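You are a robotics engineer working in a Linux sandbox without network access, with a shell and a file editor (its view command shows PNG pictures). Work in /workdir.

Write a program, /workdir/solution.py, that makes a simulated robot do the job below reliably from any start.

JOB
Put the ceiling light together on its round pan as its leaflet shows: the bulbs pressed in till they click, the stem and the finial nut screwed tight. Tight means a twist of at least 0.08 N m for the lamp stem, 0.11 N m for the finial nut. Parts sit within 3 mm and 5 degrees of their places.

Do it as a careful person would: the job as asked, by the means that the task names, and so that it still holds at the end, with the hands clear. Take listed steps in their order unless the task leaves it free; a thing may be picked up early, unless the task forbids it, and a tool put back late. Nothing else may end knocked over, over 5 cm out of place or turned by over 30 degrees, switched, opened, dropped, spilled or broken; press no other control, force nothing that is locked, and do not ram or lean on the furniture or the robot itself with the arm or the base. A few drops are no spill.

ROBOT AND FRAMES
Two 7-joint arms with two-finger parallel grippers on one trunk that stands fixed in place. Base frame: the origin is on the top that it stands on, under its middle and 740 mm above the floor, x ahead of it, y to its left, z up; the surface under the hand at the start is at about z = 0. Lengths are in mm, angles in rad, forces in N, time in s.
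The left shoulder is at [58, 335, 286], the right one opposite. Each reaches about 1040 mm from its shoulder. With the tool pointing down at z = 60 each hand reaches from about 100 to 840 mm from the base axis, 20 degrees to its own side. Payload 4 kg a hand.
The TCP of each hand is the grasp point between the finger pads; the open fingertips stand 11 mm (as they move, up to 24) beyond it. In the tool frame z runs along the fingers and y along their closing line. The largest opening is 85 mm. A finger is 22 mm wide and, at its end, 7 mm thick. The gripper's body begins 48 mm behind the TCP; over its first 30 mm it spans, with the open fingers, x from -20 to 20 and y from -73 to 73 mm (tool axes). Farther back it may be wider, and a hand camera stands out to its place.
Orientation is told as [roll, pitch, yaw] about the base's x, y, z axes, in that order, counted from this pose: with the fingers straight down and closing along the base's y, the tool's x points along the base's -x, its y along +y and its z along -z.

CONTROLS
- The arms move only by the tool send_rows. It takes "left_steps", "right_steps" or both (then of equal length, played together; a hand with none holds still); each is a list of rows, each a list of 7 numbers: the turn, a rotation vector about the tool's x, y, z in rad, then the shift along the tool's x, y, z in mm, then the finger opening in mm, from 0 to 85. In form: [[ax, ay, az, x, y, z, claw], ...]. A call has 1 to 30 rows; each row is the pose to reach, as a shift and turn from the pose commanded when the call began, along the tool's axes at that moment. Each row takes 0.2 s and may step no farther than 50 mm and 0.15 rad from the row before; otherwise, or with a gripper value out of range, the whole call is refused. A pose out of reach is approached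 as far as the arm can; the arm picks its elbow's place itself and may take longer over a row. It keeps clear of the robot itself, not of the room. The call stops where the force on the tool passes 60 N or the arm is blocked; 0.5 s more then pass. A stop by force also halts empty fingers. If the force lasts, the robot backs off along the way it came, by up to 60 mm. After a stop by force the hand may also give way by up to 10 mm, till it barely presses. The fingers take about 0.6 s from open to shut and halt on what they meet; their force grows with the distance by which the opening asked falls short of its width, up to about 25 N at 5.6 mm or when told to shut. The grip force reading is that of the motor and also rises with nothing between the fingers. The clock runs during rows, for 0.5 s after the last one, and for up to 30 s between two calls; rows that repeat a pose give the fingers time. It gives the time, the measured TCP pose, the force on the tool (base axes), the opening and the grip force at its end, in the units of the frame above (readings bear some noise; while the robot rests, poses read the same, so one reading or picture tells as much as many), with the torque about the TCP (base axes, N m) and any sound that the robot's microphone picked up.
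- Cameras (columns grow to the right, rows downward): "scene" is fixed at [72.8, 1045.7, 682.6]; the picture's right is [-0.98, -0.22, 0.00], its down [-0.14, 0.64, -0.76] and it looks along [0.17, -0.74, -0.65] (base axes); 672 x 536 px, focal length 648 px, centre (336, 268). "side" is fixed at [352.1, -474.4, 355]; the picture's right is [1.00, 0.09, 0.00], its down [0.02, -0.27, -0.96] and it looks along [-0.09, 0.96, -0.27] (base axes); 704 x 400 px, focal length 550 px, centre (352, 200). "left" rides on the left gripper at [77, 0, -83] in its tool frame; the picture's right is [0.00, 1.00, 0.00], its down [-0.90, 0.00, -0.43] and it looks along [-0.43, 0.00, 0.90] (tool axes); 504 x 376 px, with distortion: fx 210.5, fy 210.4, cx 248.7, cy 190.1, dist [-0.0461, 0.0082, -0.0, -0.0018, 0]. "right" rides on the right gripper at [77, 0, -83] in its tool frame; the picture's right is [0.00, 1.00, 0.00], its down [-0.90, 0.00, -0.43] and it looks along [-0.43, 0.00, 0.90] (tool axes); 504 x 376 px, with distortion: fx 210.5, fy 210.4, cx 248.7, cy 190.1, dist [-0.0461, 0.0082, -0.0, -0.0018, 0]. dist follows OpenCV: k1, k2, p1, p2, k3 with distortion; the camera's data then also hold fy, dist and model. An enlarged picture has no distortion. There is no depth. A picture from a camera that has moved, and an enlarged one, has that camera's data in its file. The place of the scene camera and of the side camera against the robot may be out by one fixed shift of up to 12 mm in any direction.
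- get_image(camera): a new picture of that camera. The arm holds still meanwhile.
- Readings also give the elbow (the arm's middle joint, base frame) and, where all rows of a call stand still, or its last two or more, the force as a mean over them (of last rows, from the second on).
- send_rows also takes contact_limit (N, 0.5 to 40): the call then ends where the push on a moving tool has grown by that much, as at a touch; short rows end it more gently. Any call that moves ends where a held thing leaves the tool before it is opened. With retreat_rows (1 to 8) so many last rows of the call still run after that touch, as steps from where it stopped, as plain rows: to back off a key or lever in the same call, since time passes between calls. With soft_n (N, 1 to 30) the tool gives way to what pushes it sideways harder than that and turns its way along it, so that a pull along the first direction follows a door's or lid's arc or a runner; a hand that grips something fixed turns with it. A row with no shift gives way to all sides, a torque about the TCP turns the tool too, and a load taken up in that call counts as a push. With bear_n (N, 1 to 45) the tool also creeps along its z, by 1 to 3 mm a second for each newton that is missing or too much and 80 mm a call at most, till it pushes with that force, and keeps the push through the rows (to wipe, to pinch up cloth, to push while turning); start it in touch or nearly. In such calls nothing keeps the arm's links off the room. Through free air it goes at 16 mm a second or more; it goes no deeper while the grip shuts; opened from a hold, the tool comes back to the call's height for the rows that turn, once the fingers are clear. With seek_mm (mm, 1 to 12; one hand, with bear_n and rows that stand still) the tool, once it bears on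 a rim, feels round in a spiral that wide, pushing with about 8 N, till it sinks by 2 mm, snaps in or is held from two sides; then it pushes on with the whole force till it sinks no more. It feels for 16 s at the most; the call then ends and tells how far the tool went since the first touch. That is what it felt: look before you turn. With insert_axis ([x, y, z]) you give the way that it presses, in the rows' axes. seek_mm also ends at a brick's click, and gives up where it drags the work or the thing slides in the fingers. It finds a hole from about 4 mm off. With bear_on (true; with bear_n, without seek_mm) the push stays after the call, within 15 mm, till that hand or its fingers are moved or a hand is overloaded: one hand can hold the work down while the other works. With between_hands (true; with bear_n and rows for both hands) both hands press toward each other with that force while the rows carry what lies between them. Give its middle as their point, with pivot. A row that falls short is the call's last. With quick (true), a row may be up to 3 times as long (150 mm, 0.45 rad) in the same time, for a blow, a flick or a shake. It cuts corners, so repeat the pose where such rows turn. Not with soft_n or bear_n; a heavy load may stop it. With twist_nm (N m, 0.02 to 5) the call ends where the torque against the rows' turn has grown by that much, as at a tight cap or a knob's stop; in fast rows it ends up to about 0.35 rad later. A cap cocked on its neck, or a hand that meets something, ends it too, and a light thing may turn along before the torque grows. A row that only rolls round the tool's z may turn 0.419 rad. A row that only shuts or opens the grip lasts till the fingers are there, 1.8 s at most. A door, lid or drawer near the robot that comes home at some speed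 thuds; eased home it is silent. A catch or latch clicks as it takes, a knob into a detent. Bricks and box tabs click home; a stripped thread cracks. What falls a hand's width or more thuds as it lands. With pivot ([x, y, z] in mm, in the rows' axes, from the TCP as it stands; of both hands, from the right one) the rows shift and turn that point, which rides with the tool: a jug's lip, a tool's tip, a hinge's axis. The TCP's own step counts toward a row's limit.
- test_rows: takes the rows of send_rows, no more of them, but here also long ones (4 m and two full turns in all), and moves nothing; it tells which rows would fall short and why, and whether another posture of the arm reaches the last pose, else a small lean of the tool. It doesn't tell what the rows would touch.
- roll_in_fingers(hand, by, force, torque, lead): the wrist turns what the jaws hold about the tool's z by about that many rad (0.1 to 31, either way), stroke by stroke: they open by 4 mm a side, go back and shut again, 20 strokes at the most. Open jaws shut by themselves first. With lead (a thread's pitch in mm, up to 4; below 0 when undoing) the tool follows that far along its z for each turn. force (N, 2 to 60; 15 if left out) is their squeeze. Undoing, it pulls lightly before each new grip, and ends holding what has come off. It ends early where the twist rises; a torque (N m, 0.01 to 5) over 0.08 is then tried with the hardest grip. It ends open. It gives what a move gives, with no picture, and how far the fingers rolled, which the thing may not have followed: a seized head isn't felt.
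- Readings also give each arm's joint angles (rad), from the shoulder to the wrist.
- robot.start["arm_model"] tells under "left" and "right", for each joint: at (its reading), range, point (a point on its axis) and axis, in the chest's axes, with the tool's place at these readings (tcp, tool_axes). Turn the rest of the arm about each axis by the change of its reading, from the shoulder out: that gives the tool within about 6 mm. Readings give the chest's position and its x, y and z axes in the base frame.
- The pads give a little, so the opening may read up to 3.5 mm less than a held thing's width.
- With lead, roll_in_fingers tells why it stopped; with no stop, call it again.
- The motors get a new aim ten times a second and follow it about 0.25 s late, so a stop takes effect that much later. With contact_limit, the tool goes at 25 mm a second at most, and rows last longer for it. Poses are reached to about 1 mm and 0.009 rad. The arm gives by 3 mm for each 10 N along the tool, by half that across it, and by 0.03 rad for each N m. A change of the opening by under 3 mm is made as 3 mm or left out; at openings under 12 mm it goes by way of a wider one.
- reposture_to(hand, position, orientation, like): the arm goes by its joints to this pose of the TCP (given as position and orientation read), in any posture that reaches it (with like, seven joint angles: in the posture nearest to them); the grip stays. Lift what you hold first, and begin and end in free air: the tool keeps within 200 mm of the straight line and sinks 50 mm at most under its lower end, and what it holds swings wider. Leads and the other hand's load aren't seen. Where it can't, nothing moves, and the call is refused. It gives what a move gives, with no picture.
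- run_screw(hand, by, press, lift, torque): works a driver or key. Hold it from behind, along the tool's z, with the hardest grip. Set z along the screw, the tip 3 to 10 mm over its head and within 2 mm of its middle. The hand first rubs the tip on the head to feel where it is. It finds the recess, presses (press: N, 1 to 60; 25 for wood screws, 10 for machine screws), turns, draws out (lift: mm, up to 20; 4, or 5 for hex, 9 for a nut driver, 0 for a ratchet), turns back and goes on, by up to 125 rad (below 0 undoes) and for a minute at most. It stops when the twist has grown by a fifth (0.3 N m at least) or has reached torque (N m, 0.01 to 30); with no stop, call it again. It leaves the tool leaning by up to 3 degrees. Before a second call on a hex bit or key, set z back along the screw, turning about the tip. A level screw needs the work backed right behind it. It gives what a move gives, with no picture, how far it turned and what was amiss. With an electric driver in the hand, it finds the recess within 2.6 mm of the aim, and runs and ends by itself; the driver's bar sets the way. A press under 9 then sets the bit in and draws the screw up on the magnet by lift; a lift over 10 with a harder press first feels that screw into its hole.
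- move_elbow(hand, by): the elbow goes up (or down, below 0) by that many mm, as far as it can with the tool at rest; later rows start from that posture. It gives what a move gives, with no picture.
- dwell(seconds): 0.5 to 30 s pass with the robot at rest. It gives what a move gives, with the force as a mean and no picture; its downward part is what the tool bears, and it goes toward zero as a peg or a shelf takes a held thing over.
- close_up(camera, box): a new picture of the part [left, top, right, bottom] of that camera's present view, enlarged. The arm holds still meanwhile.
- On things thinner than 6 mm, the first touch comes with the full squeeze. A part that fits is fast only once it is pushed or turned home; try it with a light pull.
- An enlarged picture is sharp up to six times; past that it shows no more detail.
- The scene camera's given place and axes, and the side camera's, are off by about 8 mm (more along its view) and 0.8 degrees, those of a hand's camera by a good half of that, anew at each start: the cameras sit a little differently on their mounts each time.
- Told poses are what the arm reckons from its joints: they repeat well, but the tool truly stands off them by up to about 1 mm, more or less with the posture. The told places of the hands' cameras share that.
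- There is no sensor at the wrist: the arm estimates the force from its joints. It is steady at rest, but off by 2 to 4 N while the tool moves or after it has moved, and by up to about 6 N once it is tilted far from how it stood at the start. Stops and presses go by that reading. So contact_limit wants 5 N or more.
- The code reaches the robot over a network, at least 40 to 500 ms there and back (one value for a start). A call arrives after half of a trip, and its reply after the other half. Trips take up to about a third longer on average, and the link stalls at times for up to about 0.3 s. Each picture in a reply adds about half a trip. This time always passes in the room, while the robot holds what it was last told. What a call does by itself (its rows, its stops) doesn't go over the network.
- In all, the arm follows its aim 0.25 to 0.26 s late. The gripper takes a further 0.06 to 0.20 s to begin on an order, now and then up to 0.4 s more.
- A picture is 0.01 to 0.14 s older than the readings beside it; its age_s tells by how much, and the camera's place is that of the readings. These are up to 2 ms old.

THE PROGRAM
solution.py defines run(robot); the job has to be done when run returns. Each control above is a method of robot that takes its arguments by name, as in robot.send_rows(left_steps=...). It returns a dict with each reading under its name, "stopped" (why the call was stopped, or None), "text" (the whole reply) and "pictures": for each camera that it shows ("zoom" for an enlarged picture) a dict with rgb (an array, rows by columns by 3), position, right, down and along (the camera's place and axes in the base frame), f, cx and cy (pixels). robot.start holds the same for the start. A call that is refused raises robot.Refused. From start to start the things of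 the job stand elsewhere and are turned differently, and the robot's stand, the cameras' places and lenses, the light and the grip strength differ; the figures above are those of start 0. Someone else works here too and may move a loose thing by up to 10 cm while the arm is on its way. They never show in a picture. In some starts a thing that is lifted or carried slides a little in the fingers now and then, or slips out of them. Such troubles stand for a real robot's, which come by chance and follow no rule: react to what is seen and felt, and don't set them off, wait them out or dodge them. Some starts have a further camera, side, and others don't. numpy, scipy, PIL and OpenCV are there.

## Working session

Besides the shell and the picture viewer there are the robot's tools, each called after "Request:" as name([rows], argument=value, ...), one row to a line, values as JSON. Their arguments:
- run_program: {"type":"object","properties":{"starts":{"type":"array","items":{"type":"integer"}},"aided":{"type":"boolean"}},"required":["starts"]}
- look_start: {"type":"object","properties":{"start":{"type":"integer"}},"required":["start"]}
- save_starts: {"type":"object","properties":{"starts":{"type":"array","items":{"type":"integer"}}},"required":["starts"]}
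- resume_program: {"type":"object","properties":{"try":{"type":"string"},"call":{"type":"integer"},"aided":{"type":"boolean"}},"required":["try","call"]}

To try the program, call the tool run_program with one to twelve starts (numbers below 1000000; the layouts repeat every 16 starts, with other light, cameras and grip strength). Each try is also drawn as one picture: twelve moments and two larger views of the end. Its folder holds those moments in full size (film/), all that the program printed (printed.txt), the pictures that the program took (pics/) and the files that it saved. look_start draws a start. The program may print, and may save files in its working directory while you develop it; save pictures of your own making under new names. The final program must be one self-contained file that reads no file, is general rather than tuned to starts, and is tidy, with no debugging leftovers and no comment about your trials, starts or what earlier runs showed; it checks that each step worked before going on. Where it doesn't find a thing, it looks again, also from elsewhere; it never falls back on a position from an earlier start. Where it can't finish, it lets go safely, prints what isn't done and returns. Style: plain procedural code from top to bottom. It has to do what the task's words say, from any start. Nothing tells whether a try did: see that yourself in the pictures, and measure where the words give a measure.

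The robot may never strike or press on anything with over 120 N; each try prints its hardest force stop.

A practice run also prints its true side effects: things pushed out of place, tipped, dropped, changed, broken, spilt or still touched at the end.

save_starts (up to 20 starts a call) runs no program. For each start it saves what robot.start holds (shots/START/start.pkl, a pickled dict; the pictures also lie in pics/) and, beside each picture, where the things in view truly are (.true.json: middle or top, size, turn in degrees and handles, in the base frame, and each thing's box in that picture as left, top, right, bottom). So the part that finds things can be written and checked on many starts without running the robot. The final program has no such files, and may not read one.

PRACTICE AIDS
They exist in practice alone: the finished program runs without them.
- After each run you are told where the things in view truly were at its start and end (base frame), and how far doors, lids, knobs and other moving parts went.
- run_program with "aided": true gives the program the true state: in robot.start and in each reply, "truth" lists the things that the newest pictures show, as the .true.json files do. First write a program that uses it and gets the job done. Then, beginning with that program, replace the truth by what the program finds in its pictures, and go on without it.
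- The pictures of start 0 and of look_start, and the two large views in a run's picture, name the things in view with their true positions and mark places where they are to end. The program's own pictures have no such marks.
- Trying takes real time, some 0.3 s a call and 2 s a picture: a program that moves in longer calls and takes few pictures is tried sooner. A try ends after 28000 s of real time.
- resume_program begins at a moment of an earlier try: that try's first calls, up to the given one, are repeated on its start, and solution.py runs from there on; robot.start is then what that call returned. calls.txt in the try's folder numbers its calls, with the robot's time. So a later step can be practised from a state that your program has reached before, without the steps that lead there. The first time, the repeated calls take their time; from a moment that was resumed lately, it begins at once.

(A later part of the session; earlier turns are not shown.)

Request:
run_program(starts=[3,12,7,186,187,188,189,190,191,192])

```text
start 3: the program ran to its end; ended at 508 s after 233 calls; force stops 0; side effects: none; picture: runs/039_start3/film.png
truly, at the start (base frame, mm): lamp pan middle [305.0, 10.0, 15.0], turned -90.0 degrees; reflector middle [247.0, -223.0, 20.0], turned -16.0 degrees; dome shade middle [384.0, 291.0, 59.0], turned -177.0 degrees; trim ring middle [477.0, 119.0, 4.0], turned -113.0 degrees; light bulb middle [465.0, -106.0, 11.0], turned 38.0 degrees; light bulb middle [382.0, -358.0, 11.0], turned -110.0 degrees; light bulb middle [368.0, -152.0, 11.0], turned 169.0 degrees; lamp stem middle [473.0, 1.0, 68.0], turned -97.0 degrees; finial nut middle [395.0, 148.0, 13.0], turned 59.0 degrees; leaflet middle [616.0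, -1.0, 133.0], turned -90.0 degrees; stem block middle [473.0, 1.0, 13.0], turned -97.0 degrees; bulb block middle [420.0, -190.0, 9.0], turned -90.0 degrees; sign post middle [355.0, -420.0, 47.0], turned -90.0 degrees; ball cap middle [270.0, -425.0, 18.0], turned -90.0 degrees
truly, at the end (base frame, mm): lamp pan middle [305.0, 11.0, 15.0], turned -92.0 degrees; reflector middle [247.0, -223.0, 20.0], turned -16.0 degrees; dome shade middle [384.0, 291.0, 59.0], turned -177.0 degrees; trim ring middle [500.0, 104.0, 4.0], turned -83.0 degrees; light bulb middle [465.0, -106.0, 11.0], turned 38.0 degrees; light bulb middle [382.0, -358.0, 11.0], turned -110.0 degrees; light bulb middle [368.0, -152.0, 11.0], turned 169.0 degrees; lamp stem middle [305.0, 11.0, 78.0], turned 167.0 degrees; finial nut middle [445.0, 50.0, 13.0], turned 92.0 degrees; stem block middle [472.0, 1.0, 13.0], turned -96.0 degrees; bulb block middle [420.0, -190.0, 9.0], turned -90.0 degrees; leaflet middle [616.0, -1.0, 133.0], turned -90.0 degrees
Setback: forced
CRASH , spot = pick(robot, ORDER[len(FITTED)])
                 ~~~~^^^^^^^^^^^^^^^^^^^^^^^^^^^
  File "solution.py", line 1622, in dropping
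    if len(FITTED) == 1 or CALLS[0] > 420: raise RuntimeError("enough")
                                           ^^^^^^^^^^^^^^^^^^^^^^^^^^^^
RuntimeError: enough

start 12: the program ran to its end; ended at 745 s after 473 calls; force stops 0; side effects: none; picture: runs/039_start12/film.png
truly, at the start (base frame, mm): lamp pan middle [310.0, 33.0, 15.0], turned -86.0 degrees; reflector middle [211.0, -233.0, 20.0], turned 1.0 degrees; dome shade middle [305.0, 266.0, 59.0], turned -13.0 degrees; trim ring middle [469.0, 43.0, 4.0], turned -82.0 degrees; light bulb middle [364.0, -162.0, 11.0], turned 178.0 degrees; light bulb middle [443.0, -331.0, 11.0], turned 126.0 degrees; light bulb middle [477.0, -119.0, 11.0], turned -43.0 degrees; lamp stem middle [478.0, -30.0, 68.0], turned -101.0 degrees; finial nut middle [468.0, 147.0, 13.0], turned -31.0 degrees; bulb block middle [412.0, -171.0, 9.0], turned -92.0 degrees; stem block middle [478.0, -30.0, 13.0], turned -101.0 degrees; leaflet middle [619.0, 10.0, 133.0], turned -90.0 degrees; sign post middle [355.0, -420.0, 47.0], turned -90.0 degrees; ball cap middle [270.0, -425.0, 18.0], turned -90.0 degrees
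truly, at the end (base frame, mm): lamp pan middle [310.0, 33.0, 15.0], turned -86.0 degrees; reflector middle [211.0, -233.0, 20.0], turned 1.0 degrees; dome shade middle [305.0, 266.0, 59.0], turned -13.0 degrees; trim ring middle [469.0, 43.0, 4.0], turned -82.0 degrees; light bulb middle [364.0, -162.0, 11.0], turned 178.0 degrees; light bulb middle [443.0, -331.0, 11.0], turned 126.0 degrees; light bulb middle [449.0, -121.0, 11.0], turned 178.0 degrees; lamp stem middle [511.0, -87.0, 11.0], turned 0.0 degrees; finial nut middle [468.0, 147.0, 13.0], turned -31.0 degrees; two tile middle [360.0, -716.0, 38.0], turned -90.0 degrees; dollar tile middle [360.0, -664.0, 38.0], turned -90.0 degrees; zero tile middle [360.0, -768.0, 38.0], turned -90.0 degrees; sign plinth middle [250.0, -690.0, 19.0], turned -90.0 degrees; five tile middle [360.0, -612.0, 38.0], turned -90.0 degrees; three tile middle [360.0, -820.0, 38.0], turned -90.0 degrees; tile rack middle [360.0, -690.0, 8.0], turned -90.0 degrees
truly, parts that move: wide window slides from 0 (shut) to 300 (open) mm: -0 at the start, -0 to -0 on the way, -0 at the end
Setback: forced
Setback: the stem isn't where it was
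Setback: the stem isn't where it was
Setback: the stem isn't where it was
Setback: the stem isn't where it was
CRASH , spot = pick(robot, ORDER[len(FITTED)])
                 ~~~~^^^^^^^^^^^^^^^^^^^^^^^^^^^
  File "solution.py", line 1622, in dropping
    if len(FITTED) == 1 or CALLS[0] > 420: raise RuntimeError("enough")
                                           ^^^^^^^^^^^^^^^^^^^^^^^^^^^^
RuntimeError: enough

start 7: the program ran to its end; ended at 529 s after 221 calls; force stops 0; side effects: none; picture: runs/039_start7/film.png
truly, at the start (base frame, mm): lamp pan middle [286.0, 137.0, 15.0], turned -92.0 degrees; reflector middle [267.0, -175.0, 20.0], turned -96.0 degrees; dome shade middle [263.0, 366.0, 59.0], turned -11.0 degrees; trim ring middle [446.0, 150.0, 4.0], turned 66.0 degrees; light bulb middle [521.0, -158.0, 11.0], turned 57.0 degrees; light bulb middle [357.0, -47.0, 11.0], turned -174.0 degrees; light bulb middle [101.0, 80.0, 11.0], turned 90.0 degrees; lamp stem middle [469.0, 37.0, 68.0], turned -81.0 degrees; finial nut middle [429.0, 311.0, 13.0], turned -30.0 degrees; stem block middle [469.0, 37.0, 13.0], turned -81.0 degrees; bulb block middle [420.0, -90.0, 9.0], turned -90.0 degrees; leaflet middle [611.0, 132.0, 133.0], turned -89.0 degrees; sign post middle [355.0, -320.0, 47.0], turned -90.0 degrees
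truly, at the end (base frame, mm): lamp pan middle [285.0, 137.0, 15.0], turned -92.0 degrees; reflector middle [267.0, -175.0, 20.0], turned -96.0 degrees; dome shade middle [263.0, 366.0, 59.0], turned -11.0 degrees; trim ring middle [446.0, 150.0, 4.0], turned 66.0 degrees; light bulb middle [521.0, -158.0, 11.0], turned 57.0 degrees; light bulb middle [357.0, -47.0, 11.0], turned -174.0 degrees; light bulb middle [101.0, 80.0, 11.0], turned 90.0 degrees; lamp stem middle [285.0, 137.0, 78.0], turned -66.0 degrees; finial nut middle [429.0, 311.0, 13.0], turned -30.0 degrees; stem block middle [468.0, 37.0, 13.0], turned -81.0 degrees; bulb block middle [420.0, -90.0, 9.0], turned -90.0 degrees; leaflet middle [611.0, 132.0, 133.0], turned -89.0 degrees
Setback: forced
CRASH , spot = pick(robot, ORDER[len(FITTED)])
                 ~~~~^^^^^^^^^^^^^^^^^^^^^^^^^^^
  File "solution.py", line 1622, in dropping
    if len(FITTED) == 1 or CALLS[0] > 420: raise RuntimeError("enough")
                                           ^^^^^^^^^^^^^^^^^^^^^^^^^^^^
RuntimeError: enough

start 186: the program ran to its end; ended at 1148 s after 455 calls; force stops 0; side effects: none; picture: runs/039_start186/film.png
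truly, at the start (base frame, mm): lamp pan middle [222.0, 467.0, 15.0], turned 175.0 degrees; reflector middle [259.0, 210.0, 20.0], turned -6.0 degrees; dome shade middle [195.0, 746.0, 59.0], turned 156.0 degrees; trim ring middle [448.0, 612.0, 4.0], turned -72.0 degrees; light bulb middle [394.0, 730.0, 11.0], turned 31.0 degrees; light bulb middle [613.0, 285.0, 11.0], turned -25.0 degrees; light bulb middle [478.0, 192.0, 11.0], turned 77.0 degrees; lamp stem middle [468.0, 478.0, 68.0], turned -91.0 degrees; finial nut middle [404.0, 437.0, 13.0], turned -147.0 degrees; sign post middle [355.0, 80.0, 47.0], turned -90.0 degrees; zero tile middle [359.0, -8.0, 38.0], turned -90.0 degrees; nine tile middle [359.0, -60.0, 38.0], turned -90.0 degrees; ball cap middle [270.0, 75.0, 18.0], turned -90.0 degrees; five tile middle [359.0, -112.0, 38.0], turned -90.0 degrees; dollar tile middle [359.0, -164.0, 38.0], turned -90.0 degrees; leaflet middle [612.0, 537.0, 133.0], turned -90.0 degrees
truly, at the end (base frame, mm): lamp pan middle [233.0, 478.0, 15.0], turned 175.0 degrees; reflector middle [234.0, 479.0, 28.0], turned 175.0 degrees; dome shade middle [234.0, 480.0, 67.0], turned 123.0 degrees; trim ring middle [233.0, 479.0, 130.0], turned -76.0 degrees; light bulb middle [194.0, 460.0, 50.0], turned -3.0 degrees; light bulb middle [237.0, 521.0, 50.0], turned -4.0 degrees; lamp stem middle [233.0, 478.0, 79.0], turned -65.0 degrees; finial nut middle [233.0, 478.0, 153.0], turned -97.0 degrees; stem block middle [467.0, 477.0, 13.0], turned -91.0 degrees

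start 187: the program ran to its end; ended at 1222 s after 491 calls; force stops 0; side effects: none; picture: runs/039_start187/film.png
truly, at the start (base frame, mm): lamp pan middle [236.0, 21.0, 15.0], turned 7.0 degrees; reflector middle [213.0, -230.0, 20.0], turned -93.0 degrees; dome shade middle [236.0, 279.0, 59.0], turned 175.0 degrees; trim ring middle [406.0, 155.0, 4.0], turned -80.0 degrees; light bulb middle [472.0, -110.0, 11.0], turned 143.0 degrees; light bulb middle [356.0, -216.0, 11.0], turned 179.0 degrees; light bulb middle [446.0, -310.0, 11.0], turned 138.0 degrees; lamp stem middle [394.0, 76.0, 68.0], turned -103.0 degrees; finial nut middle [425.0, 250.0, 13.0], turned -49.0 degrees; bulb block middle [420.0, -190.0, 9.0], turned -90.0 degrees; stem block middle [394.0, 76.0, 13.0], turned -103.0 degrees; leaflet middle [617.0, 33.0, 133.0], turned -92.0 degrees; sign post middle [355.0, -420.0, 47.0], turned -90.0 degrees; ball cap middle [270.0, -425.0, 18.0], turned -90.0 degrees; zero tile middle [359.0, -508.0, 38.0], turned -90.0 degrees
truly, at the end (base frame, mm): lamp pan middle [237.0, 21.0, 15.0], turned 7.0 degrees; reflector middle [238.0, 21.0, 28.0], turned 8.0 degrees; dome shade middle [237.0, 22.0, 67.0], turned 164.0 degrees; trim ring middle [238.0, 21.0, 130.0], turned -83.0 degrees; light bulb middle [272.0, 47.0, 50.0], turned -172.0 degrees; light bulb middle [198.0, 38.0, 50.0], turned -173.0 degrees; light bulb middle [243.0, -21.0, 50.0], turned -172.0 degrees; lamp stem middle [237.0, 21.0, 79.0], turned -78.0 degrees; finial nut middle [237.0, 21.0, 153.0], turned 97.0 degrees; two tile middle [360.0, -716.0, 38.0], turned -90.0 degrees; dollar tile middle [360.0, -664.0, 38.0], turned -90.0 degrees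; zero tile middle [360.0, -768.0, 38.0], turned -90.0 degrees; sign plinth middle [250.0, -690.0, 19.0], turned -90.0 degrees; five tile middle [360.0, -612.0, 38.0], turned -90.0 degrees; three tile middle [360.0, -820.0, 38.0], turned -90.0 degrees; tile rack middle [360.0, -690.0, 8.0], turned -90.0 degrees
Setback: the bulb isn't where it was

start 188: the program ran to its end; ended at 1252 s after 595 calls; force stops 0; side effects: none; picture: runs/039_start188/film.png
truly, at the start (base frame, mm): lamp pan middle [310.0, 33.0, 15.0], turned -86.0 degrees; reflector middle [211.0, -233.0, 20.0], turned 1.0 degrees; dome shade middle [305.0, 266.0, 59.0], turned -13.0 degrees; trim ring middle [469.0, 43.0, 4.0], turned -82.0 degrees; light bulb middle [364.0, -162.0, 11.0], turned 178.0 degrees; light bulb middle [443.0, -331.0, 11.0], turned 126.0 degrees; light bulb middle [477.0, -119.0, 11.0], turned -43.0 degrees; lamp stem middle [478.0, -30.0, 68.0], turned -101.0 degrees; finial nut middle [468.0, 147.0, 13.0], turned -31.0 degrees; bulb block middle [412.0, -171.0, 9.0], turned -92.0 degrees; stem block middle [478.0, -30.0, 13.0], turned -101.0 degrees; leaflet middle [619.0, 10.0, 133.0], turned -90.0 degrees; sign post middle [355.0, -420.0, 47.0], turned -90.0 degrees; ball cap middle [270.0, -425.0, 18.0], turned -90.0 degrees
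truly, at the end (base frame, mm): lamp pan middle [311.0, 34.0, 15.0], turned -85.0 degrees; reflector middle [310.0, 35.0, 28.0], turned -85.0 degrees; dome shade middle [310.0, 33.0, 67.0], turned -55.0 degrees; trim ring middle [310.0, 33.0, 130.0], turned -87.0 degrees; light bulb middle [268.0, 30.0, 50.0], turned 95.0 degrees; light bulb middle [335.0, -1.0, 50.0], turned -89.0 degrees; light bulb middle [329.0, 73.0, 50.0], turned -84.0 degrees; lamp stem middle [311.0, 34.0, 79.0], turned -109.0 degrees; finial nut middle [311.0, 34.0, 153.0], turned 160.0 degrees; two tile middle [360.0, -716.0, 38.0], turned -90.0 degrees; dollar tile middle [360.0, -664.0, 38.0], turned -90.0 degrees; zero tile middle [360.0, -768.0, 38.0], turned -90.0 degrees; sign plinth middle [250.0, -690.0, 19.0], turned -90.0 degrees; five tile middle [360.0, -612.0, 38.0], turned -90.0 degrees; three tile middle [360.0, -820.0, 38.0], turned -90.0 degrees; tile rack middle [360.0, -690.0, 8.0], turned -90.0 degrees
Setback: the left hand met something on its way down to the bulb
Setback: the stem slipped out of the left hand

start 189: the program ran to its end; ended at 1126 s after 498 calls; force stops 0; side effects: none; picture: runs/039_start189/film.png
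truly, at the start (base frame, mm): lamp pan middle [215.0, -10.0, 15.0], turned -87.0 degrees; reflector middle [274.0, -265.0, 20.0], turned 141.0 degrees; dome shade middle [374.0, 234.0, 59.0], turned -30.0 degrees; trim ring middle [462.0, 56.0, 4.0], turned 21.0 degrees; light bulb middle [485.0, 57.0, 18.0], turned 5.0 degrees; light bulb middle [479.0, -179.0, 11.0], turned -54.0 degrees; light bulb middle [465.0, -73.0, 11.0], turned 95.0 degrees; lamp stem middle [384.0, -4.0, 68.0], turned -68.0 degrees; finial nut middle [358.0, 74.0, 13.0], turned 174.0 degrees; bulb block middle [420.0, -190.0, 9.0], turned -90.0 degrees; stem block middle [384.0, -4.0, 13.0], turned -68.0 degrees; leaflet middle [619.0, 10.0, 133.0], turned -90.0 degrees; sign post middle [355.0, -420.0, 47.0], turned -90.0 degrees; ball cap middle [270.0, -425.0, 18.0], turned -90.0 degrees; zero tile middle [359.0, -508.0, 38.0], turned -90.0 degrees
truly, at the end (base frame, mm): lamp pan middle [217.0, -10.0, 15.0], turned -91.0 degrees; reflector middle [218.0, -10.0, 28.0], turned -90.0 degrees; dome shade middle [217.0, -9.0, 67.0], turned -31.0 degrees; trim ring middle [217.0, -11.0, 130.0], turned 38.0 degrees; light bulb middle [238.0, -48.0, 50.0], turned 90.0 degrees; light bulb middle [174.0, -10.0, 50.0], turned -91.0 degrees; light bulb middle [239.0, 27.0, 50.0], turned -90.0 degrees; lamp stem middle [217.0, -10.0, 79.0], turned -52.0 degrees; finial nut middle [217.0, -10.0, 153.0], turned 94.0 degrees; two tile middle [360.0, -716.0, 38.0], turned -90.0 degrees; dollar tile middle [360.0, -664.0, 38.0], turned -90.0 degrees; zero tile middle [360.0, -768.0, 38.0], turned -90.0 degrees; sign plinth middle [250.0, -690.0, 19.0], turned -90.0 degrees; five tile middle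 [360.0, -612.0, 38.0], turned -90.0 degrees; three tile middle [360.0, -820.0, 38.0], turned -90.0 degrees; tile rack middle [360.0, -690.0, 8.0], turned -90.0 degrees
truly, parts that move: wide window slides from 0 (shut) to 300 (open) mm: -0 at the start, -0 to -0 on the way, -0 at the end
Setback: the left hand didn't get hold of the reflector

start 190: the program ran to its end; ended at 1103 s after 483 calls; force stops 0; side effects: none; picture: runs/039_start190/film.png
truly, at the start (base frame, mm): lamp pan middle [287.0, 381.0, 15.0], turned -97.0 degrees; reflector middle [197.0, 79.0, 20.0], turned -111.0 degrees; dome shade middle [312.0, 631.0, 59.0], turned -87.0 degrees; trim ring middle [483.0, 241.0, 4.0], turned -71.0 degrees; light bulb middle [485.0, 194.0, 11.0], turned -65.0 degrees; light bulb middle [466.0, 119.0, 11.0], turned 26.0 degrees; light bulb middle [414.0, 15.0, 11.0], turned 75.0 degrees; lamp stem middle [438.0, 314.0, 68.0], turned -92.0 degrees; finial nut middle [458.0, 518.0, 13.0], turned 52.0 degrees; sign post middle [355.0, -70.0, 47.0], turned -90.0 degrees; bulb block middle [417.0, 167.0, 9.0], turned -92.0 degrees; ball cap middle [270.0, -75.0, 18.0], turned -90.0 degrees; zero tile middle [359.0, -158.0, 38.0], turned -90.0 degrees; nine tile middle [359.0, -210.0, 38.0], turned -90.0 degrees; leaflet middle [619.0, 360.0, 133.0], turned -90.0 degrees; stem block middle [438.0, 314.0, 13.0], turned -92.0 degrees
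truly, at the end (base frame, mm): lamp pan middle [287.0, 381.0, 15.0], turned -97.0 degrees; reflector middle [288.0, 381.0, 28.0], turned -97.0 degrees; dome shade middle [288.0, 381.0, 67.0], turned -124.0 degrees; trim ring middle [287.0, 381.0, 130.0], turned -92.0 degrees; light bulb middle [304.0, 341.0, 50.0], turned 85.0 degrees; light bulb middle [244.0, 386.0, 50.0], turned -96.0 degrees; light bulb middle [313.0, 415.0, 50.0], turned -97.0 degrees; lamp stem middle [287.0, 381.0, 79.0], turned -84.0 degrees; finial nut middle [287.0, 381.0, 153.0], turned -129.0 degrees; six tile middle [359.0, -522.0, 38.0], turned -90.0 degrees; three tile middle [359.0, -470.0, 38.0], turned -90.0 degrees; zero tile middle [359.0, -418.0, 38.0], turned -90.0 degrees

start 191: the program ran to its end; ended at 988 s after 434 calls; force stops 0; side effects: none; picture: runs/039_start191/film.png
truly, at the start (base frame, mm): lamp pan middle [255.0, 460.0, 15.0], turned -90.0 degrees; reflector middle [84.0, 153.0, 20.0], turned -160.0 degrees; dome shade middle [216.0, 693.0, 59.0], turned -117.0 degrees; trim ring middle [397.0, 683.0, 4.0], turned 31.0 degrees; light bulb middle [276.0, 144.0, 11.0], turned 128.0 degrees; light bulb middle [223.0, 331.0, 11.0], turned 87.0 degrees; light bulb middle [405.0, 126.0, 11.0], turned 76.0 degrees; lamp stem middle [396.0, 429.0, 68.0], turned -93.0 degrees; finial nut middle [404.0, 579.0, 13.0], turned 8.0 degrees; leaflet middle [559.0, 449.0, 133.0], turned -93.0 degrees; sign post middle [305.0, 30.0, 47.0], turned -90.0 degrees; zero tile middle [309.0, -58.0, 38.0], turned -90.0 degrees; nine tile middle [309.0, -110.0, 38.0], turned -90.0 degrees; stem block middle [396.0, 429.0, 13.0], turned -93.0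 degrees; ball cap middle [220.0, 25.0, 18.0], turned -90.0 degrees; five tile middle [309.0, -162.0, 38.0], turned -90.0 degrees
truly, at the end (base frame, mm): lamp pan middle [257.0, 461.0, 15.0], turned -89.0 degrees; reflector middle [258.0, 460.0, 28.0], turned -89.0 degrees; dome shade middle [257.0, 462.0, 67.0], turned -147.0 degrees; trim ring middle [258.0, 461.0, 130.0], turned 26.0 degrees; light bulb middle [279.0, 424.0, 50.0], turned -89.0 degrees; light bulb middle [214.0, 460.0, 50.0], turned 91.0 degrees; light bulb middle [278.0, 498.0, 50.0], turned -88.0 degrees; lamp stem middle [257.0, 461.0, 79.0], turned -74.0 degrees; finial nut middle [257.0, 461.0, 153.0], turned -113.0 degrees; six tile middle [309.0, -422.0, 38.0], turned -90.0 degrees; stem block middle [396.0, 429.0, 13.0], turned -93.0 degrees; three tile middle [309.0, -370.0, 38.0], turned -90.0 degrees

start 192: the program ran to its end; ended at 1140 s after 523 calls; force stops 0; side effects: none; picture: runs/039_start192/film.png
truly, at the start (base frame, mm): lamp pan middle [238.0, 349.0, 15.0], turned -97.0 degrees; reflector middle [143.0, 122.0, 20.0], turned 164.0 degrees; dome shade middle [174.0, 603.0, 59.0], turned 10.0 degrees; trim ring middle [421.0, 505.0, 4.0], turned -91.0 degrees; light bulb middle [417.0, 504.0, 19.0], turned 83.0 degrees; light bulb middle [521.0, 134.0, 11.0], turned -31.0 degrees; light bulb middle [296.0, 121.0, 11.0], turned -180.0 degrees; lamp stem middle [419.0, 375.0, 68.0], turned -105.0 degrees; finial nut middle [480.0, 285.0, 13.0], turned 6.0 degrees; sign post middle [355.0, -20.0, 47.0], turned -90.0 degrees; ball cap middle [270.0, -25.0, 18.0], turned -90.0 degrees; zero tile middle [359.0, -108.0, 38.0], turned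 -90.0 degrees; bulb block middle [420.0, 210.0, 9.0], turned -90.0 degrees; nine tile middle [359.0, -160.0, 38.0], turned -90.0 degrees; stem block middle [419.0, 375.0, 13.0], turned -105.0 degrees; leaflet middle [613.0, 403.0, 133.0], turned -89.0 degrees
truly, at the end (base frame, mm): lamp pan middle [270.0, 348.0, 15.0], turned -101.0 degrees; reflector middle [272.0, 349.0, 28.0], turned -101.0 degrees; dome shade middle [271.0, 349.0, 67.0], turned -48.0 degrees; trim ring middle [271.0, 348.0, 130.0], turned -119.0 degrees; light bulb middle [228.0, 356.0, 50.0], turned 79.0 degrees; light bulb middle [299.0, 381.0, 50.0], turned -100.0 degrees; light bulb middle [285.0, 308.0, 50.0], turned -101.0 degrees; lamp stem middle [270.0, 348.0, 79.0], turned -100.0 degrees; finial nut middle [270.0, 348.0, 153.0], turned -133.0 degrees; six tile middle [359.0, -472.0, 38.0], turned -90.0 degrees; three tile middle [359.0, -420.0, 38.0], turned -90.0 degrees
Setback: no ring was seen
```

```bash
cd /workdir && ls && wc -l src/*.py && cat build.py
```

```text
build.py
dev
exp
log.txt
old
pics
runs
shots
solution.py
src
start0
view
   38 src/a_head.py
  225 src/b_motion.py
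  159 src/c_vision.py
   36 src/d_calib.py
  169 src/e_parts.py
  165 src/f_survey.py
  111 src/g_world.py
  147 src/h_plan.py
  399 src/i_steps.py
   90 src/j_run.py
 1539 total
import sys, glob
parts = sorted(glob.glob('/workdir/src/*.py')) + ['/workdir/' + a for a in sys.argv[1:]]
open('/workdir/solution.py', 'w').write(''.join(open(p).read() for p in parts))
import py_compile; py_compile.compile('/workdir/solution.py', cfile='/tmp/x.pyc', doraise=True)
```

```bash
cd /workdir && ls runs | tail -40 && df -h . && cat runs/039_start12/log.txt | tail -80
```

```text
029_start3
029_start9
030_start76
030_start77
030_start78
030_start79
030_start80
030_start81
030_start83
030_start89
031_start89
036_start106
036_start136
036_start142
036_start145
036_start155
036_start80
036_start89
036_start96
037_start48
038_start1
038_start10
038_start12
038_start180
038_start181
038_start182
038_start183
038_start184
038_start185
038_start3
039_start12
039_start186
039_start187
039_start188
039_start189
039_start190
039_start191
039_start192
039_start3
039_start7
Filesystem      Size  Used Avail Use% Mounted on
/dev/vda        252G   13G   69G  16% /
   #404 641.0 send r [260.0, -699.2, 330.3] [-0.0, 0.0, 2.24] w18.3 F[3.1, -0.6, -1.3] q3 0.5 q7 0.3  
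   MAP pan [310.4, 32.0, 0.1] [-0.0, -0.0, -85.5] 
      reflector [211.2, -234.6, 21.1] 
      dome [305.2, 264.4, 59.8] 
      stem [512.1, -88.5, 10.3] 
      bulb [364.8, -162.9, 10.2] 
      bulb [449.6, -122.3, 10.9] 
      bulb [443.7, -332.5, 10.9] 
      finial [468.1, 146.0, 13.3] 
      ring [469.9, 41.4, 5.2]
== pick ['stem'] after call 404
   plan stem [512.7, -26.4, 10.4] [90.1, -0.6, -0.3]: cost 24.71 right width 22 spot [180. 222.]
   #405 672.2 send r [260.0, -699.2, 330.2] [-0.0, 0.0, 2.24] w28.4 F[3.2, -0.6, -1.3] q3 0.5 q7 0.3  
   #406 676.3 send r [390.6, -382.9, 331.0] [0.06, 0.1, -2.65] w28.4 F[1.9, 0.6, -0.8] q3 0.0 q7 0.7  
   #407 679.2 send r [507.2, -98.2, 331.8] [0.22, 0.0, -1.58] w28.4 F[2.1, 0.4, -2.3] q3 -0.3 q7 0.9  
   #408 681.0 send r [508.1, -98.5, 102.1] [0.22, 0.01, -1.58] w28.4 F[2.0, 1.1, -1.2] q3 -0.2 q7 0.7  
      fit f409_004_sight_part share 0.39 [514.9, -27.1, 10.4] [88.3, -22.1, 24.9] moved [1.3, -2.3, -0.0]
!! TROUBLE in sight_part: the stem isn't where it was
== take_stock [] after call 409
   #410 682.3 send r [507.4, -98.4, 162.4] [0.22, 0.01, -1.58] w28.4 F[3.2, 0.9, -2.1] q3 -0.2 q7 0.7  
   #411 686.1 send r [383.8, -399.1, 330.6] [0.04, 0.1, -2.72] w28.4 F[2.0, 1.9, -0.3] q3 0.1 q7 0.7  
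   #412 689.9 send r [259.6, -700.9, 330.2] [-0.0, -0.0, 2.24] w28.4 F[1.6, 0.2, -1.2] q3 0.5 q7 0.3  
   #413 690.6 send r [259.8, -699.7, 330.2] [-0.0, 0.0, 2.25] w28.4 F[1.6, 1.0, -2.0] q3 0.5 q7 0.3  
   #414 693.0 send l [229.9, 651.1, 329.7] [-0.01, -0.0, 3.14] w60.3 F[-2.1, 1.9, -1.5] q3 0.5 q7 1.2  
   #415 693.8 send l [230.2, 651.3, 299.3] [-0.0, -0.0, -3.14] w60.3 F[-0.6, 1.5, -1.0] q3 0.5 q7 1.2  
   #418 696.4 send l [229.0, 420.1, 299.8] [-0.01, -0.0, 3.14] w60.3 F[-1.4, -0.5, -2.2] q3 0.1 q7 0.4  
   #419 697.1 send l [229.4, 420.6, 299.9] [-0.0, -0.0, 3.14] w60.3 F[-1.6, 0.0, -2.3] q3 0.1 q7 0.4  
   #422 700.1 send l [230.2, 195.4, 299.9] [0.0, 0.01, -3.14] w60.3 F[0.1, 0.5, -1.5] q3 -0.4 q7 -0.5  
   #423 700.9 send l [231.0, 195.7, 300.0] [0.0, 0.0, -3.14] w60.3 F[0.0, 1.1, -1.2] q3 -0.4 q7 -0.5  
   #426 703.6 send l [229.4, -30.4, 299.3] [-0.0, -0.0, -3.14] w60.3 F[-0.7, 1.3, -1.1] q3 -0.7 q7 -1.3  
   #427 704.4 send l [230.4, -29.7, 299.7] [-0.0, -0.0, -3.14] w60.3 F[-0.8, 1.1, -1.0] q3 -0.7 q7 -1.3  
   #430 707.1 send l [480.1, -29.5, 300.4] [-0.0, -0.0, -3.14] w60.3 F[-0.8, -0.4, -1.5] q3 -0.6 q7 -0.9  
   #431 707.9 send l [480.1, -29.4, 300.3] [-0.0, 0.0, -3.14] w60.3 F[-0.3, -0.3, -0.8] q3 -0.6 q7 -0.9  
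   #434 711.0 send l [481.5, 194.3, 300.2] [-0.0, 0.0, 3.14] w60.3 F[-2.2, 1.7, -2.0] q3 -0.7 q7 -0.5  
   #435 711.7 send l [481.5, 194.4, 300.1] [-0.0, 0.0, 3.14] w60.3 F[-2.2, 1.7, -2.3] q3 -0.7 q7 -0.5  
   #438 714.1 send l [480.5, 421.6, 300.4] [0.0, -0.0, -3.14] w60.3 F[-1.6, -0.3, -1.5] q3 -0.6 q7 0.0  
   #439 714.9 send l [480.5, 420.7, 300.1] [0.0, -0.0, -3.14] w60.3 F[-1.5, -0.5, -1.6] q3 -0.6 q7 0.0  
   #442 717.4 send l [480.8, 650.5, 300.8] [0.0, -0.0, -3.14] w60.3 F[-0.7, 1.2, -3.1] q3 -0.5 q7 0.4  
   #443 718.2 send l [480.8, 650.5, 300.7] [-0.0, -0.0, -3.14] w60.3 F[-0.4, 1.3, -3.5] q3 -0.5 q7 0.4  
   #446 720.8 send l [259.9, 701.2, 330.6] [0.0, 0.0, -2.25] w60.3 F[0.0, -0.8, -2.8] q3 -0.3 q7 0.1  
   #447 721.5 send l [260.2, 701.2, 330.4] [-0.0, 0.0, -2.25] w60.3 F[0.3, -0.7, -2.9] q3 -0.3 q7 0.1  
   #448 724.1 send r [230.4, -709.6, 330.2] [0.0, 0.0, -3.14] w28.4 F[3.0, -0.6, -1.2] q3 0.4 q7 1.3  
   #449 724.9 send r [230.4, -710.2, 301.2] [0.0, 0.0, 3.14] w28.4 F[2.0, 0.6, -2.0] q3 0.4 q7 1.3  
   #452 727.3 send r [228.7, -479.4, 300.5] [0.01, 0.0, -3.14] w28.4 F[1.9, 1.3, 0.2] q3 0.2 q7 0.7  
   #453 728.0 send r [229.7, -479.7, 299.6] [0.0, -0.0, -3.14] w28.4 F[2.9, 1.6, -0.4] q3 0.2 q7 0.7  
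   #456 731.0 send r [229.0, -254.7, 300.7] [0.0, 0.01, -3.14] w28.4 F[2.6, 0.0, -1.4] q3 -0.4 q7 -0.2  
   #457 731.8 send r [229.6, -255.2, 300.9] [-0.0, 0.0, 3.14] w28.4 F[3.2, 0.1, -1.5] q3 -0.4 q7 -0.2  
   #460 734.6 send r [480.1, -255.1, 301.1] [-0.0, -0.0, 3.14] w28.4 F[4.6, 0.7, -1.2] q3 -0.4 q7 -0.3  
   #461 735.4 send r [479.7, -255.1, 300.9] [-0.0, -0.0, 3.14] w28.4 F[4.8, 0.7, -0.9] q3 -0.4 q7 -0.3  
   #464 737.7 send r [480.2, -480.5, 300.3] [-0.01, 0.0, -3.14] w28.4 F[3.2, -0.4, -1.2] q3 -0.3 q7 0.3  
   #465 738.5 send r [480.0, -479.1, 299.1] [-0.0, 0.0, -3.14] w28.4 F[1.1, 0.5, -0.8] q3 -0.3 q7 0.3  
   #468 740.9 send r [479.0, -710.7, 299.2] [-0.0, 0.0, 3.14] w28.4 F[1.9, 0.1, 0.8] q3 -0.2 q7 0.7  
   #469 741.6 send r [478.8, -710.6, 299.7] [-0.0, 0.0, 3.14] w28.4 F[2.8, 0.3, 1.1] q3 -0.2 q7 0.7  
   #472 744.2 send r [259.9, -699.8, 330.1] [-0.0, -0.0, 2.24] w28.4 F[3.5, 0.8, -0.6] q3 0.0 q7 0.2  
   #473 745.0 send r [259.7, -699.9, 330.3] [-0.0, -0.0, 2.24] w28.4 F[2.7, 1.0, -0.3] q3 0.0 q7 0.2  
   MAP pan [310.6, 31.9, 0.4] [0.0, 0.0, -85.6] 
      reflector [211.4, -234.6, 21.2] 
      dome [305.4, 264.6, 59.3] 
      stem [512.1, -87.8, 9.6] 
      bulb [365.0, -162.9, 10.5] 
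      bulb [449.6, -122.2, 10.6] 
      bulb [443.7, -332.5, 10.5] 
      finial [467.9, 146.1, 12.8] 
      ring [469.7, 41.3, 5.1]
Traceback (most recent call last):
  File "solution.py", line 1608, in run
    try: _run(Spy(robot))
         ~~~~^^^^^^^^^^^^
  File "solution.py", line 1533, in run
    work(robot)
    ~~~~^^^^^^^
  File "solution.py", line 1503, in work
    hand, spot = pick(robot, ORDER[len(FITTED)])
                 ~~~~^^^^^^^^^^^^^^^^^^^^^^^^^^^
  File "solution.py", line 1622, in dropping
    if len(FITTED) == 1 or CALLS[0] > 420: raise RuntimeError("enough")
                                           ^^^^^^^^^^^^^^^^^^^^^^^^^^^^
RuntimeError: enough

maxrss 263 cpu 1646 real 2847
```

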